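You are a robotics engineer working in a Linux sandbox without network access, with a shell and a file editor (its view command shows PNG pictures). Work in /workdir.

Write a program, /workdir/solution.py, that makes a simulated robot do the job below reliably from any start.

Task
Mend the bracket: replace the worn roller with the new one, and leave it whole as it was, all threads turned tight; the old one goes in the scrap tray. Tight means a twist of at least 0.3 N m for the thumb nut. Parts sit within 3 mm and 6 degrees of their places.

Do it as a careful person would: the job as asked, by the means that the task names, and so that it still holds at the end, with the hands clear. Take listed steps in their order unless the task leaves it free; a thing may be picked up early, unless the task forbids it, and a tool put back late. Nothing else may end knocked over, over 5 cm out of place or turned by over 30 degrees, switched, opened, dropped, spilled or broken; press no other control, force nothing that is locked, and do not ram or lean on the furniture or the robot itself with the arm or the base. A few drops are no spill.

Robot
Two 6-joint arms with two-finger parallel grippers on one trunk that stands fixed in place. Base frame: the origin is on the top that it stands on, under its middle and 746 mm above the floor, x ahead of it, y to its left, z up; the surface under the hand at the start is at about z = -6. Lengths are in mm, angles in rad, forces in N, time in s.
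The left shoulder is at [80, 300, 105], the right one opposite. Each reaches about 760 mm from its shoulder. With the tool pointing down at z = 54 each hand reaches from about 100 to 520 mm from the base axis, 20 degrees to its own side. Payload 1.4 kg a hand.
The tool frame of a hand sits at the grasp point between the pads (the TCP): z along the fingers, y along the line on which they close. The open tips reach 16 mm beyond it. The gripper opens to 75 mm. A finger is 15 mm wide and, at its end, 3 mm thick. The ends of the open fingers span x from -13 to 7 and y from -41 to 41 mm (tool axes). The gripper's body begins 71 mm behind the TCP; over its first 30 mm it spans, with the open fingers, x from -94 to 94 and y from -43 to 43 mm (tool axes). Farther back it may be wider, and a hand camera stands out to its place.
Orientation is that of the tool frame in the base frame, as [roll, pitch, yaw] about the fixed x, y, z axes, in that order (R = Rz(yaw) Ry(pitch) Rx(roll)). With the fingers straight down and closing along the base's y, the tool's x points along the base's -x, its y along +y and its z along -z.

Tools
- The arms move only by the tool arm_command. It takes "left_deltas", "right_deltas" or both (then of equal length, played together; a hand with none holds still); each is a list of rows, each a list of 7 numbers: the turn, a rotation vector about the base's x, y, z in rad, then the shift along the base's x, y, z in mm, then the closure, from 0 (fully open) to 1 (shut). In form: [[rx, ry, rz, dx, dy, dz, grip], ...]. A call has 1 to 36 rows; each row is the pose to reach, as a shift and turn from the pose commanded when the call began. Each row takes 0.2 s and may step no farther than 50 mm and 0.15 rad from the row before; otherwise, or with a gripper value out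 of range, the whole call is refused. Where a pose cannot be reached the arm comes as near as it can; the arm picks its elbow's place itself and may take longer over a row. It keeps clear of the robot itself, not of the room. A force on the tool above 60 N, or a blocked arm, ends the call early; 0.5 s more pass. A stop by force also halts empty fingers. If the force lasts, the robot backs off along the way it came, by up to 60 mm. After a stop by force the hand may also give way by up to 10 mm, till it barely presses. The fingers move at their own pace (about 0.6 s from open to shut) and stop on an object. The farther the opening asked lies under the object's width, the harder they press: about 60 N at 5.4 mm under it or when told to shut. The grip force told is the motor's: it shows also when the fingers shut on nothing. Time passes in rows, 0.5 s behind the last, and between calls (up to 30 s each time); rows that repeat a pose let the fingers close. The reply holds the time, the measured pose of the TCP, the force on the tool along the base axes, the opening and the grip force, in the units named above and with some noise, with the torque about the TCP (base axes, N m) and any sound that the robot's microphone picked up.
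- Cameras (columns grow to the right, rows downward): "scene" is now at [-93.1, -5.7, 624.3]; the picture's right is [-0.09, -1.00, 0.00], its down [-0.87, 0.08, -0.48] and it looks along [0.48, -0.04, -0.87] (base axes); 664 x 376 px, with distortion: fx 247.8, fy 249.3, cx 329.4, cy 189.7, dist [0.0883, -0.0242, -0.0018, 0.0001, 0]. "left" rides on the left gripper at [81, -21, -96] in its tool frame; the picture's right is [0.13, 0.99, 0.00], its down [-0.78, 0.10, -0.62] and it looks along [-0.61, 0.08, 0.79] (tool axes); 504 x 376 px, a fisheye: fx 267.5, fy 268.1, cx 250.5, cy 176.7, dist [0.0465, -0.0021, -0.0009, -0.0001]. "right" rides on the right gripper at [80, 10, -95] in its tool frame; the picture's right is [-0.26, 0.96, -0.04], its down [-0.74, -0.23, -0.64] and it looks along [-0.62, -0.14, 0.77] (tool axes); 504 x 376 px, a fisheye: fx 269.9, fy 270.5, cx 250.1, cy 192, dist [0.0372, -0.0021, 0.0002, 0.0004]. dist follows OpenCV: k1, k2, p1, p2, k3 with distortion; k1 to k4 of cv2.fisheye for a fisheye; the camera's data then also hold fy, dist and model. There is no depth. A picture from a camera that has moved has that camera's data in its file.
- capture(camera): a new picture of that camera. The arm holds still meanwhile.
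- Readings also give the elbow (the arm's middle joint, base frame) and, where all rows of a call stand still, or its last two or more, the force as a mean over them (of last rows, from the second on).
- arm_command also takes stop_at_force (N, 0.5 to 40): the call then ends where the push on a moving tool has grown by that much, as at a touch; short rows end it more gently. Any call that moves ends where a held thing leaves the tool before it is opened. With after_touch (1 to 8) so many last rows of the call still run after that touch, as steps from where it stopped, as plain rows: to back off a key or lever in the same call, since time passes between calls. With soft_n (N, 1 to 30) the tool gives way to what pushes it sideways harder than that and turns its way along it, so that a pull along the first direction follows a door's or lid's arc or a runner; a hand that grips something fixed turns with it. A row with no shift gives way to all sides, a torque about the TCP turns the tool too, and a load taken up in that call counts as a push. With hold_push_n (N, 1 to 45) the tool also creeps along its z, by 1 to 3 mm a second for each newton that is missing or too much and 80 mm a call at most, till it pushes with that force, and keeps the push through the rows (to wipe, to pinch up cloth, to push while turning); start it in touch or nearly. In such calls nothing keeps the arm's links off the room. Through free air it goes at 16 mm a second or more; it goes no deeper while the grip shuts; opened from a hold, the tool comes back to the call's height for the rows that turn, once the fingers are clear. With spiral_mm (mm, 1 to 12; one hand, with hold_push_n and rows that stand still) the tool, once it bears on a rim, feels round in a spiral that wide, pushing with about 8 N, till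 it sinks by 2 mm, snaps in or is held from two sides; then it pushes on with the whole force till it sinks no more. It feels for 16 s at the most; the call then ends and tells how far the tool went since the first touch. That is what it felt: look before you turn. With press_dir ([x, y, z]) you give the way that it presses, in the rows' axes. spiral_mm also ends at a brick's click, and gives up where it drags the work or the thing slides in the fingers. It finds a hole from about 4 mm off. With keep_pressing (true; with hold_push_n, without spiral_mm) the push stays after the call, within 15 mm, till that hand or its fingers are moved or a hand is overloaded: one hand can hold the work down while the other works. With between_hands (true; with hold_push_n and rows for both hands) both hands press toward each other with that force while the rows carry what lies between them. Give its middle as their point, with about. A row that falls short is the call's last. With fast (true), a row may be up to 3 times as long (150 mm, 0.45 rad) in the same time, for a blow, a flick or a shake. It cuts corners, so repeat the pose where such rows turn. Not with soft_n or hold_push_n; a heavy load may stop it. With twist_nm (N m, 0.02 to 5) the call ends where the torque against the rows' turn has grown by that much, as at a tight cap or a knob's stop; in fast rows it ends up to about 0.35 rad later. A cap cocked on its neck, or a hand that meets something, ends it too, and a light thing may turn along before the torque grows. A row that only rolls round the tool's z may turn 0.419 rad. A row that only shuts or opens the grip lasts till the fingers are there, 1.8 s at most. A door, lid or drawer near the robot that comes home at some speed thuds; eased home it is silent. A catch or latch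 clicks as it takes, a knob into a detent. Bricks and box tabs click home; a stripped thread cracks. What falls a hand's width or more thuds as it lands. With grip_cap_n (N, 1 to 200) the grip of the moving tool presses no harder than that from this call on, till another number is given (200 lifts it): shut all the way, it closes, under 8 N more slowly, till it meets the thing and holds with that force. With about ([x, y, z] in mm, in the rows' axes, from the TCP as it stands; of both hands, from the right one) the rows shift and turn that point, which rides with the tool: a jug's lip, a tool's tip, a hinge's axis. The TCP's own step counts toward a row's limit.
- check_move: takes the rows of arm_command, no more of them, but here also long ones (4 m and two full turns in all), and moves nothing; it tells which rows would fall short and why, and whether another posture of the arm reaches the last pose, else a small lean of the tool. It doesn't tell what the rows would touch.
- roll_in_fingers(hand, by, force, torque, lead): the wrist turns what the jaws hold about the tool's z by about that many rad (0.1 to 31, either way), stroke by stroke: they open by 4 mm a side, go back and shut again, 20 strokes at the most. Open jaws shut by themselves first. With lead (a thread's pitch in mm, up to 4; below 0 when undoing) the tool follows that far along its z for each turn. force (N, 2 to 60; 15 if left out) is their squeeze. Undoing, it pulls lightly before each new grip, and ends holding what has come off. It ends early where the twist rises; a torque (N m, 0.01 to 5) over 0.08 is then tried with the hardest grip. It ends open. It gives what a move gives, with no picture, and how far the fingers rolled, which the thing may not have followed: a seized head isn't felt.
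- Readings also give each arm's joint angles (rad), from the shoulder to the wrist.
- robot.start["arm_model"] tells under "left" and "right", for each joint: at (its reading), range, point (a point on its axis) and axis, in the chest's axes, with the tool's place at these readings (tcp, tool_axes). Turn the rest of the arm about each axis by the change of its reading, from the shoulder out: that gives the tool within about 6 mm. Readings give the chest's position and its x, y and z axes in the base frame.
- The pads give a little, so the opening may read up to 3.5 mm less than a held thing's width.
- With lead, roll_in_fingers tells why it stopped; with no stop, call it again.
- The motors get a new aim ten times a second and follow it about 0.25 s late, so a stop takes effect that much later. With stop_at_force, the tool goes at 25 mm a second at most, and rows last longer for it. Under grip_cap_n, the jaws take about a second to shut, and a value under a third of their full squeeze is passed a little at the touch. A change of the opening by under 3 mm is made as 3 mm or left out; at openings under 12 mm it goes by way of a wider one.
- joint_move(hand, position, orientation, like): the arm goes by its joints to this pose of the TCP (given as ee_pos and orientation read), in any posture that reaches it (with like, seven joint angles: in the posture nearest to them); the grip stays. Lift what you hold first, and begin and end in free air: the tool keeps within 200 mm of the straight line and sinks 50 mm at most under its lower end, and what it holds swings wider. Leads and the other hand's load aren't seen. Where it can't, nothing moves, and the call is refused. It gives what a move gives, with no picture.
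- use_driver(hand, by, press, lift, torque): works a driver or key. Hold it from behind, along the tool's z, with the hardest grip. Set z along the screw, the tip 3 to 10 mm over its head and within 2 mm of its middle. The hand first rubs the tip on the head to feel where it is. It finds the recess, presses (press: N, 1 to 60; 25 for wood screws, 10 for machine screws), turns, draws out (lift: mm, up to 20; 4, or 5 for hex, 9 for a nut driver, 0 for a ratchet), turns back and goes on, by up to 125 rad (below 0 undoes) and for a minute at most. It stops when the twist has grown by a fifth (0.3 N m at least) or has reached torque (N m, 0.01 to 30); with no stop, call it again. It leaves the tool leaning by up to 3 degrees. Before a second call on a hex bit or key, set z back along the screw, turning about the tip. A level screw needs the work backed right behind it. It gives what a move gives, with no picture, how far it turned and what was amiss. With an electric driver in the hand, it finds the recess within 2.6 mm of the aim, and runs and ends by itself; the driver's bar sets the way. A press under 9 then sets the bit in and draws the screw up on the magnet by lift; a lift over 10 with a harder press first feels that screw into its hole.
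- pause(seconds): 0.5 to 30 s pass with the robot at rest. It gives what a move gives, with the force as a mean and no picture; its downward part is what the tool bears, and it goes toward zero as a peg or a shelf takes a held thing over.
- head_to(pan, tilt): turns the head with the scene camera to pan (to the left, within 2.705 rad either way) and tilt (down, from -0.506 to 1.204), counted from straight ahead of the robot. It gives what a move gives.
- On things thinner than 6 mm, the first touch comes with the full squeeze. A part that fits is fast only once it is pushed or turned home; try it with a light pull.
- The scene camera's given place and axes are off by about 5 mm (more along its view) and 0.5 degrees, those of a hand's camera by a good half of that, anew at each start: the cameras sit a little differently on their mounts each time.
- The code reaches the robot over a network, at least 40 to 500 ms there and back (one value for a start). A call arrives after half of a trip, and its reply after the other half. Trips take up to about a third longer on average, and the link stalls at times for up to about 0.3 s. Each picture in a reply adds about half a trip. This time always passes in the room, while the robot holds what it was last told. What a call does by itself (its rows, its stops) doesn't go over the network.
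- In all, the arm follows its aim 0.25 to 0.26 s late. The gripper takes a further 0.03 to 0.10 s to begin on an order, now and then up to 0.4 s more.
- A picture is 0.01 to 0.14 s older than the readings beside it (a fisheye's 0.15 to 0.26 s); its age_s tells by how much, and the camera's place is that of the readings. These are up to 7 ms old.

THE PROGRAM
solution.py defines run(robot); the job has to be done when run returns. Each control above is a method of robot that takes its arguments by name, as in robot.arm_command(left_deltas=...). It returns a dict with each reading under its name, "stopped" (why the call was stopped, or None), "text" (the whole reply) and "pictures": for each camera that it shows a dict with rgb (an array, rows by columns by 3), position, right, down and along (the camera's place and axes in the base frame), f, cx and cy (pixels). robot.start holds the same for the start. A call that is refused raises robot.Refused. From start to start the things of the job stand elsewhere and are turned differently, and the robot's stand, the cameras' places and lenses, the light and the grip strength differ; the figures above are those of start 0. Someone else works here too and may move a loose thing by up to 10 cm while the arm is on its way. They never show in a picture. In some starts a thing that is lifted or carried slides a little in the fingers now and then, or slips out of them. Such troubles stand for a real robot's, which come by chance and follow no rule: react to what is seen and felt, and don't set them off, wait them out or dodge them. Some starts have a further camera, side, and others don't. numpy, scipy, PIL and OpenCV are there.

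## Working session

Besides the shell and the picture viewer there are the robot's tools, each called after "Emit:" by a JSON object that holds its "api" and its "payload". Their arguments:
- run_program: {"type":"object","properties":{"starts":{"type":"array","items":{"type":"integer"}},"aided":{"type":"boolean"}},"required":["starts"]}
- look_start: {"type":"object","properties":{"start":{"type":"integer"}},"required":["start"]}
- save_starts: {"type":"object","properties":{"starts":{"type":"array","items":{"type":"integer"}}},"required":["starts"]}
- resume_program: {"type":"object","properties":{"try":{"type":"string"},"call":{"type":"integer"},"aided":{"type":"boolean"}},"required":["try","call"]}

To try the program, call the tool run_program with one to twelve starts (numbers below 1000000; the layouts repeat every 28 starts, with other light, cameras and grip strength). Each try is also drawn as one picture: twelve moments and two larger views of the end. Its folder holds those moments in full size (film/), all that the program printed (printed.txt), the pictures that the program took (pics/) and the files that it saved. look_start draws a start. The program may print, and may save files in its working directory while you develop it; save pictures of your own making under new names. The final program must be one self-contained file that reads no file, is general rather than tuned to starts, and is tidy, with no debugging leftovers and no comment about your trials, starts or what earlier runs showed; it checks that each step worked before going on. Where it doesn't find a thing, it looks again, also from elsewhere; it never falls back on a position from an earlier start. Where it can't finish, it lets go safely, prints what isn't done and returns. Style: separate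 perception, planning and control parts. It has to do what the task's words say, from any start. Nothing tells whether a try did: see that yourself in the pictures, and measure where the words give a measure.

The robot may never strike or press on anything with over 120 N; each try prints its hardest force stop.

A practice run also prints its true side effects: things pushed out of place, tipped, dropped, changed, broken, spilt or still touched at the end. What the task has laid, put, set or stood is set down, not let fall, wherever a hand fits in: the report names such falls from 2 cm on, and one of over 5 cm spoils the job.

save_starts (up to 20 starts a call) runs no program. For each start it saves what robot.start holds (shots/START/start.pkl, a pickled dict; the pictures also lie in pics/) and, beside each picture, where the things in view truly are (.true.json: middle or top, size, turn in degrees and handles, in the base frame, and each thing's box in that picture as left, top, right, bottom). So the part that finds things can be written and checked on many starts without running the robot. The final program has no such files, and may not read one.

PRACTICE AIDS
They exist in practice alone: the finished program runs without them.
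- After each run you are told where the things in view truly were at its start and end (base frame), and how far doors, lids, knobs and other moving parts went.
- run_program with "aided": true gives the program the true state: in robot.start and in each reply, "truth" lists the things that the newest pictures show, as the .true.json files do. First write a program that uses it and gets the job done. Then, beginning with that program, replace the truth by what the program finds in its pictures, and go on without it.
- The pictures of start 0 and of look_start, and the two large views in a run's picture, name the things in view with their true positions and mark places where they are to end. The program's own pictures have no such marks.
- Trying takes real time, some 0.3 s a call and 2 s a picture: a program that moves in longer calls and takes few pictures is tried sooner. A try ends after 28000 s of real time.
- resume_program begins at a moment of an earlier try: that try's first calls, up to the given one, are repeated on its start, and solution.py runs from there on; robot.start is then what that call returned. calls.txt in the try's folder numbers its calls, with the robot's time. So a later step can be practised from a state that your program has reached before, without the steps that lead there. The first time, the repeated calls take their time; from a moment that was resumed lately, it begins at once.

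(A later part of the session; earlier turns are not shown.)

```bash
cd /workdir; cat src/a_geometry.py src/b_shapes.py src/c_parts.py
```

```text
"""Replaces the worn roller of a dryer roller bracket.

Lengths are in mm and angles in rad. The world frame lies close to the robot's base frame, with the
table top at z = 0. Poses are 4 x 4 matrices.
"""
import copy
import functools
import itertools

import cv2
import numpy as np
from scipy import ndimage
from scipy.spatial.transform import Rotation

# ======================================================================================
# Geometry
# ======================================================================================

UP = np.array([0.0, 0.0, 1.0])
norm = np.linalg.norm
inv = np.linalg.inv


class Trouble(Exception):
    """A step has not worked."""


def wrap(angle):
    return (angle + np.pi) % (2 * np.pi) - np.pi


def bearing(vector):
    return np.arctan2(vector[1], vector[0])


def along(angle):
    return np.array([np.cos(angle), np.sin(angle), 0.0])


def rotation(vector):
    return cv2.Rodrigues(np.asarray(vector, float))[0]


def pose_of(shift=(0, 0, 0), turn=(0, 0, 0)):
    pose = np.eye(4)
    pose[:3, :3], pose[:3, 3] = rotation(turn), shift
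    return pose


def flat_pose(x, y, yaw=0.0, z=0.0):
    return pose_of((x, y, z), (0, 0, yaw))


def nudge(six):
    return pose_of(six[:3], six[3:])


def six_of(pose):
    return np.r_[pose[:3, 3], Rotation.from_matrix(pose[:3, :3]).as_rotvec()]


def apply(pose, points):
    return np.asarray(points, float) @ pose[:3, :3].T + pose[:3, 3]


def raised(pose, height):
    return pose_of(UP * height) @ pose


def turned(pose, turn, pivot):
    return pose_of(pivot, turn) @ pose_of(-pivot) @ pose


def turn_between(start, end):
    return Rotation.from_matrix(end[:3, :3] @ start[:3, :3].T).as_rotvec()


def yaw_of(pose):
    return bearing(pose[:3, 0])


def tilt_of(pose):
    return np.arccos(np.clip(pose[2, 2], -1, 1))


def jacobian(function, x, step=1e-5):
    here = function(x)
    return np.stack([(function(x + step * e) - here) / step for e in np.eye(len(x))], -1)


def spread(*sigmas):
    return np.diag(np.square(np.array(sigmas, float)))


# ======================================================================================
# Perception: the shapes of the things, at their nominal size
# ======================================================================================

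# The way in which the colour changes from just outside an outline to just inside it.
RED, GREEN, BLUE = (1, -0.6, -0.4), (-0.7, 1, -0.3), (-0.8, -0.2, 1)
YELLOW, LIGHT, DARK = (0.55, 0.45, -1), (0.45, 0.55, 0.7), (-0.58, -0.58, -0.58)
EITHER = (0, 0, 0)


class Solid:
    """An upright profile of (radius, height) pairs, swept round a point or a core rectangle.

    With a single pair it is a flat mark. Without a tint it only hides what lies behind it.
    """

    def __init__(self, profile, tint, at=(0, 0), core=(0, 0), gap=3.0):
        self.profile, self.tint = np.array(profile, float), tint
        self.at, self.core = np.array(at, float), np.array(core, float)
        self.is_mark = len(profile) == 1
        self.radius = self.profile[:, 0].max()
        steps = max(3, round(self.radius * np.pi / 2 / gap)) if self.radius > 0 else 0
        angles = (np.arange(4 * steps) + 0.5) * np.pi / 2 / max(steps, 1)
        normals = [(np.cos(a), np.sin(a)) for a in angles]
        corners = [np.sign(n) for n in normals]
        for axis, order in ((0, 1), (1, -1)):
            count = round(self.core[axis] / gap * 1.2)
            for side in (1, -1):
                corners += [((2 * k + 1) / count - 1, side)[::order] for k in range(count)]
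                normals += [(0, side)[::order]] * count
        self.corners = np.array(corners)
        self.normals = np.c_[normals, np.zeros(len(normals))]

    def outline(self, eye):
        """Edge points with their tangents and outward ways, and which of them the eye sees."""
        out = self.normals
        foot = np.c_[self.corners * self.core + self.at, np.zeros(len(out))]
        rise = np.diff(self.profile, axis=0)
        faces = np.vstack([[0, -1], rise[:, ::-1] * [1, -1] / norm(rise, axis=1)[:, None], [0, 1]])
        pieces = []
        for (radius, height), below, above in zip(self.profile, faces, faces[1:]):
            points = foot + radius * out + height * UP
            sight = np.c_[((eye - points) * out).sum(1), eye[2] - points[:, 2]]
            seen = sight[:, 1] > 0 if self.is_mark else (sight @ below) * (sight @ above) < 0
            slant = (1, 0) if self.is_mark else below + above
            pieces.append((points, np.cross(UP, out), slant[0] * out + slant[1] * UP, seen))
        if not self.core.any():
            toward = eye[:2] - self.at
            for (radius, height), (wider, higher) in zip(self.profile, rise):
                cosine = (radius + wider * (eye[2] - height) / higher) / max(norm(toward), 1e-6)
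                share = np.array([[0.2], [0.5], [0.8]])
                for side in (1, -1):
                    way = along(bearing(toward) + side * np.arccos(np.clip(cosine, -1, 1)))
                    slope = way * wider + UP * higher
                    points = np.r_[self.at, height] + way * radius + share * slope
                    pieces.append((points, np.tile(slope / higher, (3, 1)), np.tile(way, (3, 1)),
                                   np.full(3, abs(cosine) < 0.9 and higher > 4)))
        return [np.concatenate(column) for column in zip(*pieces)]

    def hides(self, eye, points, margin):
        """Which of the points lie behind this solid."""
        sight = eye - points
        climb = np.where(np.abs(sight[:, 2]) < 1e-6, 1e-6, sight[:, 2])
        ends = np.sort(np.clip((self.profile[[0, -1], 1:] - points[:, 2]) / climb, 0.003, 1), axis=0)
        shares = ends[0] + np.linspace(0, 1, 9)[:, None] * (ends[1] - ends[0])
        off = points[:, :2] + shares[..., None] * sight[:, :2] - self.at
        distance = norm(np.maximum(np.abs(off) - self.core, 0), axis=2).min(0)
        return (distance < self.radius + margin) & (ends[1] > ends[0])

    def distance(self, points):
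        aside = norm(np.maximum(np.abs(points[..., :2] - self.at) - self.core, 0), axis=-1) - self.radius
        above = np.maximum(points[..., 2] - self.profile[-1, 1], self.profile[0, 1] - points[..., 2])
        return np.hypot(np.maximum(aside, 0), np.maximum(above, 0))

    def untinted(self):
        twin = copy.copy(self)
        twin.tint = None if self.tint is None else EITHER
        return twin


def gap_to(model, size, points):
    """How far each point is from the nearest solid of a model, a list of (solids, world pose) pairs."""
    gap = np.full(points.shape[:-1], 1000.0)
    for solids, pose in model:
        local = apply(inv(pose), points) / size
        for solid in solids:
            if not solid.is_mark:
                gap = np.minimum(gap, solid.distance(local) * size)
    return gap


def drum(radius, low, high, bevel=0.0):
    if not bevel:
        return [(radius, low), (radius, high)]
    return [(radius - bevel, low), (radius, low + bevel), (radius, high - bevel), (radius - bevel, high)]


def hole(radius, height, tint, at=(0, 0)):
    return Solid([(radius, height)], -np.array(tint), at, gap=1.8)


class Kind:
    """A sort of part: its solids from its underside up, where the fingertips go and how hard they squeeze."""

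    def __init__(self, solids, colour, grip_height, squeeze, grip_x=0.0, holes=(0.0,)):
        self.solids, self.colour, self.squeeze, self.holes = solids, colour, squeeze, holes
        self.grip_point = np.array([grip_x, 0.0, grip_height])
        self.is_round = not solids[0].core.any()
        self.width = 2 * (solids[0].radius + solids[0].core[1])
        self.height = max(solid.profile[-1, 1] for solid in solids)
        rims = [solid.outline(1000 * UP)[0] for solid in solids]
        self.footprint = np.vstack(rims)[::4] * [1, 1, 0]


# The bracket's frame lies on the table under the middle of the plate; the idler sits on the post at -x.
POST_X, PIN_X, PULLEY_X = 95.0, -58.0, -15.9
PLATE_TOP, SHANK_TOP, PIN_TOP, POST_TOP = 15.45, 67.2, 86.3, 109.0
RING_LENGTH = 5.0
THREAD_PITCH, THREAD_LENGTH = 1.25, 6.3

POSTS = [Solid(drum(*section), None, (x, 0)) for x in (-POST_X, POST_X)
         for section in ((11, PLATE_TOP, 24), (6, 24, SHANK_TOP), (4, SHANK_TOP, POST_TOP))]
PLATE = [Solid([(0, PLATE_TOP)], EITHER, core=(149.9, 59.9)),
         Solid([(0, PLATE_TOP)], EITHER, (0, -41.9), core=(50.2, 8.2)),
         Solid(drum(1, 0, PLATE_TOP - 0.5), None, core=(149, 59), gap=50),
         *(hole(3.4, PLATE_TOP, LIGHT, (x, y)) for x in (-138.4, 138.4) for y in (-42, 42)), *POSTS]

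ROLLER = Kind([Solid(drum(27.75, 0, 24.2, 2), BLUE), hole(19.5, 24.2, BLUE)], BLUE, 14.0, 25)
WORN_ROLLER = Kind([Solid(drum(27.75, 0, 24.2, 2), DARK)], DARK, 14.0, 25)
RING = Kind([Solid(drum(14.65, 0, 8.1), YELLOW, gap=2)], YELLOW, 4.5, 40)
SPACER = Kind([Solid(drum(11.05, 0, 12.1), EITHER, gap=2)], LIGHT, 6.0, 20)
BRACE = Kind([Solid(drum(11.2, 0, 10), DARK, core=(100.7, 3.5)), Solid(drum(12, 10, 18.1), None, (POST_X, 0)),
              Solid(drum(2.8, 10, 17), LIGHT, (PIN_X, 0), gap=1.5)], DARK, 3.5, 50, holes=(-POST_X, POST_X))
IDLER = Kind([Solid(drum(7.3, 0, 8), YELLOW, (-57.5, 0), core=(44.5, 5.55)), hole(3.55, 8, YELLOW, (PIN_X, 0)),
              hole(4.5, 8, YELLOW, (-POST_X, 0)), Solid(drum(21, 8.9, 31.4), LIGHT, (PULLEY_X, 0)),
              Solid(drum(6.05, 31.4, 32.6), DARK, (PULLEY_X, 0), gap=2)], YELLOW, 4.5, 50, -70.0, (-POST_X, PIN_X))
BUSH = Kind([Solid(drum(11.45, 0, 8.8), GREEN, gap=2)], GREEN, 5.0, 15)
NUT = Kind([Solid(drum(14.55, 5.8, 20, 1), RED, gap=2), hole(3.9, 20, RED), Solid(drum(9, 0, 5.8), None)],
           RED, 9.5, 20)

TRAY_FLOOR, TRAY_HEIGHT = 4.0, 27.0
TRAY = [Solid(drum(12, 0, TRAY_HEIGHT), None, core=(56, 46), gap=20)]

# What sits on a post from the bottom up, each with the height of its underside.
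SEATS = {ROLLER: 23.8, WORN_ROLLER: 23.8, RING: 48.4, SPACER: 56.5, BRACE: 69.0, IDLER: 79.0, BUSH: 87.1, NUT: 96.0}
```

```bash
cd /workdir; cat src/h_plan.py src/m_arm.py
```

```text
# ======================================================================================
# Planning
# ======================================================================================

POINTING_DOWN = np.diag([-1.0, 1.0, -1.0, 1.0])
TO_TIPS = pose_of((0, 0, TIP))
HOVER = POST_TOP + 6  # the height of a part's underside when it is lined up with its post
CARRY = 130.0  # the height at which anything passes over the bracket
PRESS_OPENING = 14.0
SMALL_LEANS = (0.0, 0.08, 0.16, 0.24, 0.32, -0.12)
ALL_LEANS = SMALL_LEANS + (0.45, -0.3, 0.6, 0.7, 0.8)


def hand_pose(tips, heading, lean=0.0):
    """The tool's pose with its fingertips at a point, facing a heading, the fingers tipped ahead by lean."""
    return flat_pose(tips[0], tips[1], heading, tips[2]) @ pose_of(turn=(0, -lean, 0)) @ POINTING_DOWN @ inv(TO_TIPS)


def tips_of(tool):
    return tool[:3, 3] + TIP * tool[:3, 2]


def heading_of(tool):
    return bearing(np.cross(tool[:3, 1], UP))


def hand_balls(opening, mount):
    """Centres and radii of balls that fill the fingers, the gripper's body and its camera, in the tool frame."""
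    balls = [(*mount[:3, 3] - 8 * mount[:3, 2], 24), (40, 0, -110, 22), (-44, 0, -135, 36), (-44, 0, -180, 40)]
    balls += [(x, y, -92, 21) for x in (-73, -44, -13) for y in (-40, -14, 14, 40)]
    for z in (14, 7, -2, -12, -25, -40, -58):
        rear, front, inner, outer = (np.interp(-z, -FINGER[:, 4], column) for column in FINGER.T[:4])
        radius = max(2, (outer - inner) / 2)
        balls += [(x, side * (opening / 2 + outer - radius), z, radius)
                  for x in np.linspace(rear + radius, front - radius, 4) for side in (1, -1)]
    return np.array(balls)[:, :3], np.array(balls)[:, 3]


class Planner:
    """Chooses grasps, places to lay parts aside and a way to hold the plate down.

    A grasp is the tool's pose in the part's frame.
    """

    def __init__(self, scene):
        self.scene = scene

    def worker_and_helper(self):
        posts = [self.scene.on_bracket(x, 0)[:3, 3] for x in (-POST_X, POST_X)]
        return sorted(self.scene.arms, key=lambda arm: max(norm(post - arm.foot) for post in posts))

    def bracket_views(self, arm):
        """Hand poses that show the bracket from several sides and with the wrist at several angles."""
        facing = bearing(self.scene.on_bracket(0, 0)[:3, 3] - arm.foot)
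        for x, height, roll in ((0, 145, 0), (70, 150, -0.8), (60, 138, 0.7), (-70, 150, 1.1), (-80, 138, -0.6)):
            way = self.scene.on_bracket(x, 0)[:3, 3] - arm.foot
            beyond = max(0, norm(way) - 420)
            tips = arm.foot + way * np.clip(norm(way), 200, 420) / norm(way) + UP * height
            yield hand_pose(tips, facing + roll / (1 + beyond / 80), min(0.45, beyond / 300))

    @staticmethod
    def table_views(arm, radius=215):
        return [hand_pose(arm.foot + along(swing) * radius + UP * 190, swing, -0.1) for swing in (1.2, 0.4, -0.4, -1.2)]

    @staticmethod
    def rest(arm):
        return hand_pose(arm.foot + [225, 0, 170], 0)

    def charts(self):
        """For each cell, its distance from all that isn't bare table, and from things that may be tall."""
        scene = self.scene
        known = gap_to(scene.bracket_model()[:1] + scene.loose_model(held=False), scene.size, GRID) < 25
        unknown = ndimage.binary_opening(~(scene.bare | known), iterations=7)
        distance = ndimage.distance_transform_edt
        return distance(ndimage.binary_closing(scene.bare), CELL), distance(~unknown, CELL) - distance(unknown, CELL)

    def clearance(self, arm, tool, opening, but=None):
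        """How far the hand stays from the table and the things on it."""
        centres, radii = hand_balls(opening, self.scene.calibration.mounts[arm.side])
        centres = apply(tool, centres)
        model = self.scene.bracket_model(but) + self.scene.loose_model(but, held=False)
        gaps = np.minimum(gap_to(model, self.scene.size, centres), np.where(radii > 10, centres[:, 2], 1000))
        return (gaps - radii).min()

    def grasp_of(self, kind, turn, lean):
        return hand_pose(kind.grip_point * self.scene.size + UP, turn, lean)

    @staticmethod
    def rolls(limit=1.8):
        return sorted(np.linspace(-limit, limit, 13), key=abs)

    def turns(self, arm, kind, pose):
        """The headings, in a part's frame, from which it can be gripped."""
        if kind.is_round:
            return bearing(pose[:3, 3] - arm.foot) - yaw_of(pose) + np.array(self.rolls())
        return [np.pi, 0.0]

    def setting(self, arm, kind, grasp, pose, limit=1.8):
        """The pose, turned if the part is round, in which the arm best holds it there; and its misfit."""
        options = [pose]
        if kind.is_round:
            yaw = bearing(pose[:3, 3] - arm.foot) - heading_of(grasp)
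            options = [flat_pose(*pose[:2, 3], yaw + roll, pose[2, 3]) for roll in self.rolls(limit)]
        best = (pose, np.inf)
        for option in options:
            best = min(best, (option, arm.misfit(option @ grasp)), key=lambda pair: pair[1])
            if best[1] == 0:
                break
        return best

    def post_grasp(self, arm, part):
        """A grasp with which a part can be drawn straight up off its post."""
        seat, hover = self.scene.seat(part), self.scene.on_bracket(part.post, HOVER)
        grasps = [self.grasp_of(part.kind, turn, lean) for lean in SMALL_LEANS
                  for turn in self.turns(arm, part.kind, seat)[:7]]
        return min(grasps, key=lambda grasp: arm.misfit(hover @ grasp) + arm.misfit(seat @ grasp))

    def table_grasp(self, arm, part, leans, onward=None):
        """A free grasp on a loose part that also lets the arm hold it level at the onward pose, or None."""
        kind, opening = part.kind, min(FULL_OPENING, part.kind.width + 14)
        room = self.charts()[1]
        options = []
        for lean in leans:
            for rank, turn in enumerate(self.turns(arm, kind, part.pose)):
                grasp = self.grasp_of(kind, turn, lean)
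                if rank == 0 or not kind.is_round:
                    misfit = 0 if onward is None else self.setting(arm, kind, grasp, onward, 1.0)[1]
                tool = part.pose @ grasp
                crowding = max(0, 30 - at_cells(room, apply(tool, (-94, 0, -90))))
                clearance = self.clearance(arm, tool, opening, part)
                if misfit < 0.15 and clearance > 1:
                    options.append((20 * misfit + abs(lean) + rank / 40 + crowding / 100 + 1 / min(clearance, 12), grasp))
        for _, grasp in sorted(options, key=lambda pair: pair[0]):
            if arm.misfit(part.pose @ grasp) == 0 and arm.may_go(raised(part.pose @ grasp, 40), part.pose @ grasp):
                return grasp
        return None

    def strokes(self, arm, nut):
        """The lean with which to turn a nut, and how far the hand can roll to either side."""
        hover = self.scene.on_bracket(nut.post, HOVER)
        facing = bearing(hover[:3, 3] - arm.foot) - yaw_of(hover)

        def cost(option):
            lean, sweep = option
            misfit = max(arm.misfit(hover @ self.grasp_of(NUT, facing + share * sweep, lean)) for share in (-1, 0, 0.5, 1))
            return 20 * misfit + 1.5 * abs(lean) + 1 / sweep
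        return min(itertools.product(SMALL_LEANS, (1.6, 1.3, 1.0, 0.7)), key=cost)

    def parking(self, arm, part, taker, shunned=None):
        """A free place on the table for a held part, from where the taker can pick it up again."""
        scene, kind, grasp = self.scene, part.kind, inv(part.grip)
        bare, room = self.charts()
        model = scene.bracket_model()[:1] + scene.loose_model(held=False)
        free = np.minimum(bare + 8, gap_to(model, scene.size, GRID))
        spots = GRID[::4, ::4][free[::4, ::4] > 22 + kind.width / 2]
        for hand in (arm, taker):
            way = spots - hand.foot
            spots = spots[(np.abs(norm(way, axis=1) - 315) < 125) & (way[:, 0] > 0)]
        costs = norm(spots - scene.on_bracket(part.post, 0)[:3, 3], axis=1) / 2
        costs += sum(2 * np.maximum(0, norm(spots - hand.foot, axis=1) - 300) for hand in (arm, taker))
        costs += 3 * np.maximum(0, 60 - at_cells(room, spots))
        if shunned is not None:
            costs -= norm(spots - shunned.foot, axis=1).clip(0, 650)
        for spot in spots[np.argsort(costs)]:
            for roll in self.rolls(1.5)[:5 if kind.is_round else None]:
                yaw = bearing(spot - arm.foot) + roll - heading_of(grasp)
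                pose = flat_pose(*spot[:2], yaw) @ flat_pose(-kind.grip_point[0] * scene.size, 0)
                tool = pose @ grasp
                if at_cells(free, apply(pose, kind.footprint * scene.size)).min() > 22 and \
                        at_cells(room, apply(tool, (-94, 0, -90))) > 10 and \
                        self.clearance(arm, tool, kind.width + 14, part) > 14 and \
                        arm.misfit(tool) == 0 and arm.may_go(raised(tool, 40), tool):
                    return pose
        raise Trouble(f"there is no free place for the {part.name}")

    def holds(self, worker, helper, part):
        """Pairs of a grasp on a fitted part and a pose in which the helper presses on the plate, best first."""
        scene, seat = self.scene, self.scene.seat(part)
        hover, room = scene.on_bracket(part.post, HOVER), self.charts()[1]
        obstacles = [(POSTS, scene.calibration.bracket)] + scene.bracket_model()[1:] + scene.loose_model()
        grasps, presses, pairs = [], [], []
        for turn in self.turns(worker, part.kind, seat):
            options = [self.grasp_of(part.kind, turn, lean) for lean in SMALL_LEANS[:5]]
            grasp = min(options, key=lambda option: worker.misfit(hover @ option))
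            sweep = [worker.balls(raised(seat, rise) @ grasp, part.kind.width + 14) for rise in (0, 35, 70)]
            grasps.append((grasp, 300 * worker.misfit(hover @ grasp), *map(np.concatenate, zip(*sweep))))
        for x, y, roll, lean in itertools.product((138, 50, 20), (-35, 0, 35), (-0.5, 0, 0.5), (0.45, 0.6, 0.75)):
            tips = scene.on_bracket(x * np.sign(part.post), PLATE_TOP + 6 * np.sin(lean), y)[:3, 3]
            tool = hand_pose(tips, bearing(tips - helper.foot) + roll, lean)
            if helper.misfit(tool) == 0:
                centres, radii = helper.balls(tool, PRESS_OPENING)
                clearance = (gap_to(obstacles, scene.size, centres) - radii).min()
                crowding = (radii - at_cells(room, centres))[norm(centres - tips, axis=1) < 250].max()
                cost = (138 - x) / 12 + abs(y) / 15 + 8 * abs(roll) + 15 * lean + max(0, crowding) / 3
                if clearance > 5:
                    presses.append((tool, cost + 2 * max(0, 14 - clearance), centres, radii))
        for (grasp, cost, centres, radii), (tool, more, others, widths) in itertools.product(grasps, presses):
            gap = (norm(centres[:, None] - others, axis=2) - radii[:, None] - widths).min()
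            if gap > 8:
                pairs.append((cost + more + max(0, 45 - gap), grasp, tool))
        return [pair[1:] for pair in sorted(pairs, key=lambda pair: pair[0])]


# ======================================================================================
# Control: one arm
# ======================================================================================

class Arm:
    """Moves one hand to true poses and keeps track of what its motors were last told."""

    ROW_SHIFT, ROW_TURN, ROWS = 40.0, 0.14, 36
    JOINT_MARGIN = 0.025
    STIFFNESS = np.array([80.0, 80.0, 80.0, 10.0, 10.0, 5.0])  # N m / rad

    def __init__(self, robot, side, calibration):
        self.robot, self.side, self.calibration = robot, side, calibration
        self.chain = calibration.chains[side]
        self.foot = self.chain.foot
        self.stated_mount = inv(self.chain.rest_tool) @ stated_pose(robot.start["pictures"][side])
        self._read(robot.start)
        self.aim, self.asked_opening = self.angles, self.opening
        self.goal, self.trim = self.tool, np.zeros(6)
        self.load = None

    def _read(self, reply):
        def reading(name):
            return reply[f"{self.side}_{name}"]
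        pose = pose_of(reading("ee_pos"), Rotation.from_euler("xyz", reading("orientation")).as_rotvec())
        coarse = np.array(reading("joint angles"))[JOINTS]
        fine = self.chain.inverse(pose, coarse)
        self.angles = coarse if fine is None else fine
        self.opening, self.text = reading("opening"), reply["text"]
        self.force, self.torque = np.array(reading("ft_force")), np.array(reading("torque"))

    @property
    def tool(self):
        return self.calibration.tool(self.side, self.angles)

    def picture(self):
        picture = self.robot.capture(camera=self.side)["pictures"][self.side]
        self.angles = self.chain.inverse(stated_pose(picture) @ inv(self.stated_mount), self.angles)
        return picture

    def reach(self, tool):
        """Joint readings for a true tool pose, leant outward about the fingertips as far as the wrist needs."""
        axis = np.cross(along(bearing(tips_of(tool) - self.foot)), UP)
        lean, angles = 0.0, None
        while lean < 1.3:
            angles = self.calibration.angles_for(self.side, turned(tool, axis * lean, tips_of(tool)), angles)
            excess = 0.3 if angles is None else angles[3] - self.chain.limits[3, 1] + self.JOINT_MARGIN
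            if excess < 0.003:
                return angles
            lean += excess / 3
        raise Trouble("a pose is out of the arm's reach")

    def misfit(self, tool):
        """By how much a pose would take a joint too near to its limit."""
        angles = self.calibration.angles_for(self.side, tool)
        return 9.0 if angles is None else max(0.0, 2 * self.JOINT_MARGIN - self.chain.slack(angles))

    def may_go(self, *tools):
        """Whether the robot takes these poses to be clear of itself."""
        rows = self._rows([self.reach(tool) for tool in tools])
        return "every row is in reach" in self.robot.check_move(**rows)["text"]

    def balls(self, tool=None, opening=None):
        """Centres and radii of balls that cover the hand and the arm, as they are or with the tool at a pose."""
        angles = self.angles if tool is None else self.reach(tool)
        centres, radii = hand_balls(opening or self.opening, self.calibration.mounts[self.side])
        pivots = self.chain.forward(angles)[1]
        links = np.vstack([np.linspace(a, b, 9) for a, b in zip(pivots[:3], pivots[1:])])
        return (np.vstack([apply(self.calibration.tool(self.side, angles), centres), links]),
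                np.r_[radii, np.full(len(links), 42.0)])

    def _rows(self, steps):
        origin = self.chain.forward(self.aim)[0]
        closure = float(np.clip(1 - self.asked_opening / FULL_OPENING, 0, 1))
        poses = [self.chain.forward(angles)[0] for angles in steps]
        return {f"{self.side}_deltas": [np.r_[turn_between(origin, pose), (pose - origin)[:3, 3], closure].tolist()
                                        for pose in poses]}

    def play(self, stops, **options):
        """Goes through a list of joint readings, a row or more for each. Tells whether a twist ended it."""
        steps, pace = [self.aim], 2.2 if options.get("fast") else 1
        for angles in stops:
            for count in itertools.count(1):
                between = np.linspace(steps[-1], angles, count + 1)
                poses = [self.chain.forward(a)[0] for a in between]
                moves = np.array([six_of(inv(a) @ b) for a, b in zip(poses, poses[1:])]).reshape(-1, 2, 3)
                if (norm(moves, axis=2) / pace <= [self.ROW_SHIFT, self.ROW_TURN]).all():
                    break
            steps += list(between[1:])
        for first in range(1, len(steps), self.ROWS):
            batch = steps[first:first + self.ROWS]
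            reply = self.robot.arm_command(**self._rows(batch), **options)
            self._read(reply)
            self.calibration.arm_moved(self.side)
            cut = reply["stopped"] or "out of reach" * ("out of reach" in self.text)
            self.aim = self.angles if cut else batch[-1]
            if cut:
                self.goal = self.tool
            if self.load and ("left the tool" in cut or self.opening < self.load.kind.width * self.calibration.size - 7):
                raise Trouble(f"the {self.unload().name} slipped out of the fingers")
            if cut:
                if "twist" in cut or "torque" in cut:
                    return True
                raise Trouble(f"the {self.side} arm was cut short: {cut}")
        return False

    def follow(self, tools, opening=None, **options):
        self.asked_opening = self.asked_opening if opening is None else opening
        stops = [self.reach(pose_of(self.trim[:3]) @ turned(tool, self.trim[3:], tips_of(tool))) for tool in tools]
        self.goal = tools[-1]
        return self.play(stops, **options)

    @staticmethod
    def line(start, end, step):
        shift, turn = tips_of(end) - tips_of(start), turn_between(start, end)
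        count = int(max(norm(shift) / step, norm(turn) / 0.12)) + 1
        return [pose_of(shift * share) @ turned(start, turn * share, tips_of(start))
                for share in np.linspace(0, 1, count + 1)[1:]]

    def arc(self, start, end):
        """A way round the arm's foot, drawn in for a wide swing, that keeps the wrist's roll in its range."""
        def polar(tool):
            tips = tips_of(tool) - self.foot
            swing, heading = bearing(tips), heading_of(tool)
            slant = rotation(-UP * swing) @ turn_between(hand_pose(tips, heading), tool)
            return np.r_[norm(tips[:2]), swing, tips[2], wrap(heading - swing), slant]
        corners = [polar(start), polar(end)]
        if abs(corners[1][1] - corners[0][1]) > 0.45:
            corners[1:1] = [np.r_[min(corner[0], 290), corner[1:]] for corner in corners]
        tools = []
        for first, last in zip(corners, corners[1:]):
            change = last - first
            count = np.ceil(max(norm(change[:3] * [1, max(first[0], last[0]), 1]) / 28,
                                norm([change[1] + change[3], *change[4:]]) / 0.125))
            for radius, swing, height, roll, *slant in np.linspace(first, last, int(count) + 1)[1:]:
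                tips = self.foot + along(swing) * radius + UP * height
                tools.append(turned(hand_pose(tips, swing + roll), rotation(UP * swing) @ slant, tips))
        return tools

    def move(self, tool, step=10.0, opening=None):
        """Goes straight to a pose, by about step mm a row."""
        self.follow(self.line(self.goal, tool, step), opening)

    def overhead(self, tool):
        """The pose straight above this one at which the hand and its load pass over the bracket."""
        lowest = tips_of(tool)[2] if not self.load else min(tips_of(tool)[2], (tool @ self.load.grip)[2, 3])
        return raised(tool, max(0.0, CARRY - lowest))

    def travel(self, tool, opening=None):
        """Goes up, across and down to a pose."""
        up, over = self.overhead(self.goal), self.overhead(tool)
        if opening is not None and (up - self.goal)[2, 3] > 30:
            self.move(up, 20)
        self.trim *= [0, 0, 1, 0, 0, 0]
        self.follow(self.line(self.goal, up, 20) + self.arc(up, over) + self.line(over, tool, 18) + [tool], opening)

    def settle(self, tolerance, lever=0.0):
        """Trims the command till the hand rests at its goal. A lever makes its attitude count as well."""
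        goal = self.calibration.tool(self.side, self.reach(self.goal))
        for _ in range(5):
            miss = np.r_[tips_of(goal) - tips_of(self.tool), turn_between(self.tool, goal) * (lever > 0)]
            if norm(miss * [1, 1, 0.6, lever / 3, lever / 3, lever]) < tolerance:
                break
            limit = np.array([8, 8, 20, 0.04, 0.04, 0.04])
            self.trim = np.clip(self.trim + 0.8 * miss, -limit, limit)
            self.follow([self.goal])

    def lead_for(self, force, torque=(0, 0, 0)):
        """How far the motors' aim must lead the soft joints for the fingertips to exert a force and a torque."""
        tool, pivots, axes = self.chain.forward(self.angles)
        return (axes * (np.cross(tips_of(tool) - pivots, force) / 1000 + torque)).sum(1) / self.STIFFNESS

    def shut(self, squeeze):
        self.asked_opening = 0.0
        self.play([self.aim], grip_cap_n=squeeze)

    def open(self, opening):
        self.asked_opening = opening
        self.play([self.aim])

    def unload(self):
        part, self.load = self.load, None
        part.holder = None
        return part
```

```bash
cd /workdir; cat src/n_job.py
```

```text
# ======================================================================================
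# Control: handling the parts
# ======================================================================================

class Handler:
    """Finds, picks up, lays down, takes off and fits single parts."""

    def __init__(self, robot):
        calibration = Calibration(robot.start)
        self.arms = [Arm(robot, side, calibration) for side in ("right", "left")]
        self.worker, self.helper = self.arms
        self.scene = Scene(robot, calibration, self.arms)
        self.planner = Planner(self.scene)

    def make_way(self, arm):
        """Takes the other arm back to its rest."""
        other = self.helper if arm is self.worker else self.worker
        if norm(other.goal - self.planner.rest(other)) > 1:
            other.travel(self.planner.rest(other), FULL_OPENING)

    def look_around(self):
        """Photos from the fixed cameras, then from each hand in turn, near and far."""
        yield from self.scene.fixed_photos()
        for radius, arm in itertools.product((215, 330), (self.worker, self.helper)):
            self.make_way(arm)
            for tool in self.planner.table_views(arm, radius):
                arm.travel(tool, None if arm.load else FULL_OPENING)
                yield self.scene.photo(arm)
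            yield from self.scene.fixed_photos()

    def look_at_bracket(self, arm):
        photo = self.scene.look_at_bracket(arm)
        if not photo:
            raise Trouble("the bracket isn't where it was")
        return photo

    def hover(self, arm, aim, opening=None):
        """Goes to a pose that aim() gives by the bracket's place, till a look confirms that place."""
        for _ in range(4):
            arm.travel(aim(), opening)
            photo = self.look_at_bracket(arm)
            if norm(tips_of(aim()) - tips_of(arm.tool)) < 10:
                break
        return photo

    def look_at_post(self, part):
        """Notes how high a part stands on its post, if it is there."""
        arm, scene = self.worker, self.scene
        self.make_way(arm)
        grasp, guess = self.planner.post_grasp(arm, part), part.rise or 0.0
        part.rise = None
        photo = self.hover(arm, lambda: arm.overhead(scene.seat(part) @ grasp), FULL_OPENING)
        rise = scene.height_over_seat(part, photo, guess)
        part.rise = None if rise is None else rise * (rise > 1.8)

    def search(self, part):
        """Finds a part whose place isn't known."""
        part.pose = None
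        if not any(self.scene.spot(part, photo) for photo in self.look_around()):
            part.decoys.clear()
            raise Trouble(f"the {part.name} can't be found")

    def grip(self, arm, part, squeeze=None):
        """Shuts the fingers on a part and notes how it sits in them."""
        kind, size, pose = part.kind, self.scene.size, self.scene.pose(part)
        arm.shut(squeeze or kind.squeeze)
        if not -4.5 < arm.opening - kind.width * size < 2.5:
            arm.open(kind.width + 14)
            raise Trouble(f"the fingers missed the {part.name}")
        tool, point = arm.tool, kind.grip_point * size
        heading = heading_of(tool)
        turn = 0.0 if kind.is_round or np.cos(heading - yaw_of(pose)) > 0 else np.pi
        part.grip = inv(hand_pose(point, turn, np.arcsin(tool[:3, 2] @ along(heading))))
        part.grip[:3, 3] += (apply(inv(tool) @ pose, point) - apply(part.grip, point)) * [1, 0, 1]
        part.grip_doubt = spread(1.0, 0.3, 0.5, 0.005, 0.008, 1e-4 if kind.is_round else 0.006)
        part.holder, part.pose, part.rise, arm.load = arm, None, None, part

    def release(self, part, pose=None, rise=None):
        arm = part.holder
        arm.unload()
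        part.pose, part.rise = pose, rise
        arm.open(part.kind.width + 12)

    def pick_up(self, arm, part, leans, onward=None):
        """Picks up a loose part, following it if it has been moved. False if no such grasp reaches it."""
        scene, kind = self.scene, part.kind
        for _ in range(6):
            if part.pose is None:
                self.search(part)
            grasp = self.planner.table_grasp(arm, part, leans, onward)
            if grasp is None:
                return False
            self.make_way(arm)
            planned = part.pose
            arm.travel(raised(planned @ grasp, 70), FULL_OPENING)
            if not scene.spot(part, scene.photo(arm)):
                part.decoys.append(planned[:3, 3])
                part.pose = None
            elif norm((part.pose - planned)[:3, 3]) < 8:
                planned = part.pose
                arm.move(raised(planned @ grasp, kind.solids[0].profile[-1, 1] - kind.grip_point[2] + 8), 15)
                arm.settle(2.0)
                if scene.spot(part, scene.photo(arm)) and norm((part.pose - planned)[:3, 3]) < 6:
                    arm.move(part.pose @ inv(planned) @ arm.goal, opening=kind.width + 14)
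                    arm.move(part.pose @ grasp, 5)
                    arm.settle(1.0)
                    self.grip(arm, part)
                    arm.move(raised(arm.goal, 20), 7)
                    return True
        raise Trouble(f"the {part.name} isn't where it was seen")

    def set_down(self, part, pose):
        """Lowers a held part till it bears on what is under the pose, lets it go and sees that it stays."""
        arm, scene = part.holder, self.scene
        arm.move(raised(pose, 18) @ inv(part.grip), 18)
        scene.gauge(part, scene.photo(arm))
        arm.move(raised(pose, 7) @ inv(part.grip), 6)
        arm.settle(2.0)
        for depth in (4, 7, 10):
            arm.move(raised(pose, -depth) @ inv(part.grip), 3)
            if scene.pose(part)[2, 3] > pose[2, 3] - depth + 1.5:
                break
        rest = scene.pose(part)
        arm.move(raised(arm.goal, 2))
        self.release(part, flat_pose(*rest[:2, 3], yaw_of(rest), rest[2, 3]))
        arm.move(raised(arm.goal, 45), 12)

    def lay_aside(self, part, taker=None):
        """Sets a held part down on a free place of the table."""
        arm, scene = part.holder, self.scene
        for _ in range(5):
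            pose = self.planner.parking(arm, part, taker or arm, None if taker else self.helper)
            arm.travel(arm.overhead(pose @ inv(part.grip)))
            photo = scene.photo(arm)
            under = gap_to([(part.kind.solids, pose)], scene.size, GRID) < 8
            points = GRID[under][photo.unhidden(GRID[under], scene.bracket_model() + scene.loose_model(), scene.size, margin=7)]
            if (~at_cells(scene.chart_table(photo), points)).sum() < 12:
                self.set_down(part, pose)
                if not scene.spot(part, scene.photo(arm)):
                    part.pose = None
                    raise Trouble(f"the {part.name} didn't stay where it was put")
                return
            scene.bare &= ~under
        raise Trouble(f"there is no free place for the {part.name}")

    def fetch(self, arm, part, onward):
        """Gets a loose part into an arm's fingers, by way of a nearer place on the table if need be."""
        other = self.helper if arm is self.worker else self.worker
        for _ in range(3):
            if part.holder is arm and self.planner.setting(arm, part.kind, inv(part.grip), onward)[1] < 0.15:
                return
            if part.holder:
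                self.lay_aside(part, arm)
            if self.pick_up(arm, part, SMALL_LEANS, onward):
                return
            if not any(self.pick_up(hand, part, ALL_LEANS)
                       for hand in sorted((arm, other), key=lambda hand: norm(part.pose[:3, 3] - hand.foot))):
                break
            self.lay_aside(part, arm)
        raise Trouble(f"the {part.name} is out of reach")

    def reach_down_to(self, part, grasp):
        """Puts the worker's open fingers round a part that is on its post."""
        arm, scene = self.worker, self.scene
        self.hover(arm, lambda: scene.on_bracket(part.post, HOVER) @ grasp, part.kind.width + 14)
        arm.move(scene.on_bracket(part.post, HOVER) @ grasp)
        arm.settle(2.5)
        arm.move(scene.pose(part) @ grasp, 8)
        arm.settle(1.0)

    def height_of(self, part):
        """The height of a held part's underside at its higher hole, in the bracket's nominal size."""
        holes = [(x * self.scene.size, 0, 0) for x in part.kind.holes]
        return apply(self.scene.pose(part), holes)[:, 2].max() / self.scene.size

    def wiggle(self, part, radius):
        """Circles with a held part, and swings a long one, so that it finds its way past an edge."""
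        arm, centre = part.holder, part.holder.goal
        swing = 0.0 if part.kind.is_round else 1.4 * radius / np.ptp(part.kind.holes)
        arm.follow([pose_of(along(angle) * radius) @ turned(centre, UP * swing * np.sin(angle / 2), tips_of(centre))
                    for angle in np.arange(16) * np.pi / 4] + [centre])

    def draw_off(self, part):
        """Draws a held part straight up off its post, without lifting the bracket along."""
        arm, size = part.holder, self.scene.size
        for _ in range(16):
            height = self.height_of(part)
            if height > POST_TOP + 3:
                return
            lag = (arm.goal @ part.grip)[2, 3] - height * size
            arm.move(raised(arm.goal, 15 - lag), 4)
            if self.height_of(part) < height + 4:
                self.wiggle(part, 2.0)
        raise Trouble(f"the {part.name} sticks on its post")

    def take_off(self, part):
        self.make_way(self.worker)
        self.reach_down_to(part, self.planner.post_grasp(self.worker, part))
        self.grip(self.worker, part)
        self.draw_off(part)

    def line_up(self, part):
        """Brings a held part just over its post."""
        arm, scene = part.holder, self.scene
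        self.make_way(arm)
        over = scene.on_bracket(part.post, HOVER)
        spin = inv(over) @ self.planner.setting(arm, part.kind, inv(part.grip), over, 1.0)[0]

        def aim(height=HOVER):
            return scene.on_bracket(part.post, height) @ spin @ inv(part.grip)
        if not scene.gauge(part, self.hover(arm, lambda: aim(HOVER + 8))):
            self.lay_aside(part)
            raise Trouble(f"the {part.name} sits askew in the fingers")
        arm.move(aim(), 4)
        scene.gauge(part, self.look_at_bracket(arm))
        arm.move(aim(POST_TOP + 3), 2)
        arm.settle(0.5, np.ptp(part.kind.holes) / 2)

    def slide_down(self, part, floor):
        """Slides a held part down its post to about the floor, working it past the edges on the way."""
        arm, size = part.holder, self.scene.size

        def lower_to(height, step):
            arm.move(raised(arm.goal, height * size - (arm.goal @ part.grip)[2, 3]), step)
        for edge in (POST_TOP, PIN_TOP if part.kind is IDLER else SHANK_TOP, floor + 4):
            if floor < edge < self.height_of(part) + 2:
                if self.height_of(part) > edge + 8:
                    lower_to(edge + 3, 5)
                lower_to(edge - 5.5, 2)
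                for radius in (1.5, 2.5, 3.5, 4.5, None):
                    if self.height_of(part) < edge - 2:
                        break
                    if radius is None:
                        self.draw_off(part)
                        raise Trouble(f"the {part.name} caught on its post")
                    self.wiggle(part, radius)
        lower_to(floor - 3, 2)

    def hold_plate(self, part):
        """Presses the plate down with the helper's fingertips. Returns a grasp on the part that stays free."""
        helper, scene = self.helper, self.scene
        self.make_way(helper)
        for grasp, tool in self.planner.holds(self.worker, helper, part)[:40:10]:
            local = inv(scene.calibration.bracket) @ tool

            def press(height):
                return raised(scene.calibration.bracket @ local, height)
            self.hover(helper, lambda: press(CARRY), FULL_OPENING)
            helper.move(press(CARRY), opening=PRESS_OPENING)
            helper.move(press(25), 15)
            self.look_at_bracket(helper)
            helper.move(press(8), 6)
            helper.settle(2.0)
            helper.move(press(-3), 3)
            if self.worker.may_go(*(raised(scene.seat(part), rise) @ grasp for rise in (75, 35, 0))):
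                touch = helper.aim
                helper.play([touch + helper.lead_for(-UP * force) for force in np.linspace(0, HOLDING_FORCE, 9)])
                return grasp
        raise Trouble("the plate can't be held down")

    def ease_off(self, arm):
        """Takes a push or a pull away by degrees."""
        arm.play(np.linspace(arm.aim, arm.reach(arm.goal), 7)[1:])

    def pull_off_ring(self, ring):
        """Pulls the ring off its tight seat while the helper holds the plate down."""
        arm = self.worker
        grasp = self.hold_plate(ring)
        try:
            self.reach_down_to(ring, grasp)
            self.grip(arm, ring)
            unloaded, height = arm.aim, self.height_of(ring)
            for force in np.arange(3, 32, 2):
                arm.play([unloaded + arm.lead_for(UP * (force - less)) for less in (1, 0)])
                if self.height_of(ring) > height + 5:
                    break
            arm.goal = raised(arm.goal, (self.height_of(ring) - height) * self.scene.size)
            self.draw_off(ring)
        finally:
            self.ease_off(self.helper)

    def press_on_ring(self, ring):
        """Pushes the ring home on its tight seat."""
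        arm, unloaded = ring.holder, ring.holder.aim
        for force in np.arange(3, 46, 3):
            arm.play([unloaded + arm.lead_for(-UP * (force - less)) for less in (1.5, 0)], grip_cap_n=60)
            if "click" in arm.text:
                break
        self.ease_off(arm)

    def turn_nut(self, nut, angle, step=0.13, lift=0.0, **options):
        """Turns the worker's hand about a nut's post, following the thread if it holds the nut."""
        arm, axis = self.worker, self.scene.seat(nut)[:3, 3]
        climb = THREAD_PITCH * self.scene.size / (2 * np.pi) if arm.load else 0.0
        tools = [raised(turned(arm.goal, UP * a, axis), climb * a) for a in np.linspace(0, angle, int(abs(angle) / step) + 2)]
        return arm.follow(tools[1:] + [raised(tools[-1], lift)], **options)

    def regrip_nut(self, nut, rise, heading, lean, squeeze):
        """Lets a nut go, turns the hand back to a heading and grips it anew."""
        arm, scene = self.worker, self.scene
        self.release(nut, rise=rise)
        facing = bearing(scene.seat(nut)[:3, 3] - arm.foot)
        self.turn_nut(nut, wrap(heading - facing) - wrap(heading_of(arm.goal) - facing), 0.28, fast=True)
        self.look_at_bracket(arm)
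        arm.move(scene.pose(nut) @ self.planner.grasp_of(NUT, heading - yaw_of(scene.pose(nut)), lean))
        arm.settle(1.5)
        self.grip(arm, nut, squeeze)

    def unscrew(self, nut):
        """Undoes a nut stroke by stroke till it follows a light pull."""
        arm, scene = self.worker, self.scene
        self.make_way(arm)
        lean, sweep = self.planner.strokes(arm, nut)
        start, rise = bearing(scene.seat(nut)[:3, 3] - arm.foot) - sweep, nut.rise
        self.reach_down_to(nut, self.planner.grasp_of(NUT, start - yaw_of(scene.seat(nut)), lean))
        self.grip(arm, nut, 55)
        for stroke in range(int(25 / sweep)):
            height = self.height_of(nut)
            self.turn_nut(nut, 2 * sweep, 0.13 if stroke else 0.06, lift=7.5)
            if self.height_of(nut) > height + 3.3:
                return self.draw_off(nut)
            arm.move(raised(arm.goal, -7.5))
            rise = min(rise + THREAD_PITCH * scene.size * sweep / np.pi, THREAD_LENGTH)
            self.regrip_nut(nut, rise, start, lean, NUT.squeeze)
        self.release(nut, rise=rise)
        raise Trouble("a thumb nut doesn't come off")

    def screw_on(self, nut):
        """Runs a held nut down its thread, slowly near the end, and tightens it."""
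        arm, scene = self.worker, self.scene
        lean, sweep = self.planner.strokes(arm, nut)
        facing = bearing(scene.seat(nut)[:3, 3] - arm.foot)
        climb = THREAD_PITCH * scene.size / (2 * np.pi)
        rise, drag = min(self.height_of(nut) - SEATS[NUT], THREAD_LENGTH) * scene.size, [0.05]
        for _ in range(int(25 / sweep)):
            angle = -sweep - wrap(heading_of(arm.goal) - facing)
            rise = max(rise + climb * angle, 0.01)
            if self.turn_nut(nut, angle, 0.13 if rise > 1.2 else 0.045, twist_nm=0.15):
                self.regrip_nut(nut, rise, facing + sweep / 2, lean, 60)
                if self.tighten(nut, np.median(drag)):
                    return
            drag.append(arm.torque[2])
            self.regrip_nut(nut, rise, facing + sweep, lean, NUT.squeeze)
        self.release(nut, rise=rise)
        raise Trouble("a thumb nut doesn't get tight")

    def tighten(self, nut, drag):
        """Twists a held nut till it resists with the wanted torque beyond the wrist's own drag."""
        arm = self.worker
        for _ in range(30):
            self.turn_nut(nut, -0.025)
            if arm.torque[2] - drag > NUT_TORQUE:
                self.turn_nut(nut, NUT_TORQUE / arm.STIFFNESS[-1], 0.04)
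                return True
        return False


# ======================================================================================
# Control: the job
# ======================================================================================

HOLDING_FORCE = 16.0
NUT_TORQUE = 0.42
ATTEMPTS = 4


class Job(Handler):
    """The steps of the repair. Each can be begun again from whatever state a mishap has left."""

    def get_bearings(self):
        scene = self.scene
        start_photos = list(scene.fixed_photos(scene.robot.start["pictures"]))
        if not any(map(scene.find_bracket, itertools.chain(start_photos, self.look_around()))):
            raise Trouble("the bracket can't be found")
        self.worker, self.helper = self.planner.worker_and_helper()
        self.make_way(self.worker)
        photos = []
        for tool in self.planner.bracket_views(self.worker):
            self.worker.travel(tool, FULL_OPENING)
            photos += filter(None, [scene.look_at_bracket(self.worker, (0.01, 15, 50))])
        if len(photos) < 3:
            raise Trouble("the hand camera doesn't show the bracket")
        self.post = scene.name_rollers(photos)
        photos += start_photos + list(itertools.islice(self.look_around(), 4 + len(scene.fixed_cameras)))
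        for photo in photos:
            scene.chart_table(photo)
        scene.tray = next((tray for tray in map(find_tray, photos[::-1]) if tray is not None), None)
        roller = scene.parts[ROLLER, self.post]
        if not any(scene.spot(roller, photo) for photo in photos[::-1]):
            self.search(roller)

    def track_down(self, part):
        """Finds a part that has got lost: it may be on its post."""
        if self.scene.pose(part) is None:
            self.look_at_post(part)
        if self.scene.pose(part) is None:
            self.search(part)

    def remove(self, part, taker=None):
        self.track_down(part)
        if part.rise is not None:
            {NUT: self.unscrew, RING: self.pull_off_ring}.get(part.kind, self.take_off)(part)
        elif not part.holder:
            self.fetch(self.worker, part, self.scene.on_bracket(part.post, HOVER))
        self.lay_aside(part, taker)

    def install(self, part):
        arm, scene = self.worker, self.scene
        self.track_down(part)
        if part.rise is None:
            self.fetch(arm, part, scene.on_bracket(part.post, HOVER))
            self.line_up(part)
        else:
            self.reach_down_to(part, self.planner.post_grasp(arm, part))
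            self.grip(arm, part)
        self.slide_down(part, SEATS[part.kind] + {NUT: THREAD_LENGTH, RING: RING_LENGTH}.get(part.kind, 0))
        if part.kind is RING:
            self.press_on_ring(part)
        if part.kind is NUT:
            self.screw_on(part)
        self.release(part, rise=0.0)
        self.look_at_post(part)
        if not part.seated:
            raise Trouble(f"the {part.name} isn't on its seat")

    def locate_tray(self):
        self.scene.tray = next((tray for tray in map(find_tray, self.look_around()) if tray is not None), None)
        if self.scene.tray is None:
            raise Trouble("the scrap tray can't be found")

    def scrap(self, part):
        scene = self.scene
        if scene.tray is None:
            self.locate_tray()
        arm = min(self.arms, key=lambda arm: norm(scene.tray[:3, 3] - arm.foot))
        self.track_down(part)
        if part.rise is not None:
            self.take_off(part)
        self.fetch(arm, part, raised(scene.tray, TRAY_FLOOR))
        for _ in range(3):
            pose = self.planner.setting(arm, part.kind, inv(part.grip), raised(scene.tray, TRAY_FLOOR))[0]
            arm.travel(arm.overhead(pose @ inv(part.grip)))
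            if scene.spot_tray(scene.photo(arm)) and norm((scene.tray - pose)[:2, 3]) < 25:
                pose[:2, 3] = scene.tray[:2, 3]
                arm.move(arm.overhead(pose @ inv(part.grip)))
                return self.set_down(part, pose)
            arm.travel(self.planner.rest(arm))
            self.locate_tray()
        raise Trouble("the scrap tray isn't where it was seen")

    def withdraw(self):
        for arm in self.arms:
            self.make_way(arm)

    def steps(self):
        """What is to be done after a first look: pairs of words and an action."""
        parts = self.scene.parts
        stack = [parts[kind, post] for kind in (NUT, BUSH) for post in (-POST_X, POST_X)]
        stack += [parts[IDLER, 0], parts[BRACE, 0], parts[SPACER, self.post], parts[RING, self.post]]
        steps = [(f"take off the {part.name}", functools.partial(self.remove, part)) for part in stack]
        steps += [("put the worn roller in the scrap tray", functools.partial(self.scrap, parts[WORN_ROLLER, self.post]))]
        steps += [(f"fit the {part.name}", functools.partial(self.install, part))
                  for part in [parts[ROLLER, self.post]] + stack[::-1]]
        return steps + [("take the hands clear", self.withdraw)]

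    def attempt(self, words, action):
        for _ in range(ATTEMPTS):
            try:
                action()
                return True
            except (Trouble, self.scene.robot.Refused) as trouble:
                print(f"While trying to {words}: {trouble}")
        return False

    def give_up(self, undone):
        print("Not done:", "; ".join(undone))
        for arm in self.arms:
            self.attempt("lay down what is held", lambda: arm.load and self.lay_aside(arm.load))
        self.attempt("take the hands clear", self.withdraw)


def run(robot):
    job = Job(robot)
    if not job.attempt("find the things", job.get_bearings):
        return job.give_up(["the whole repair"])
    steps = job.steps()
    for number, (words, action) in enumerate(steps):
        if not job.attempt(words, action):
            return job.give_up([words for words, _ in steps[number:]])
    print("The roller is replaced and both thumb nuts are tight.")
```

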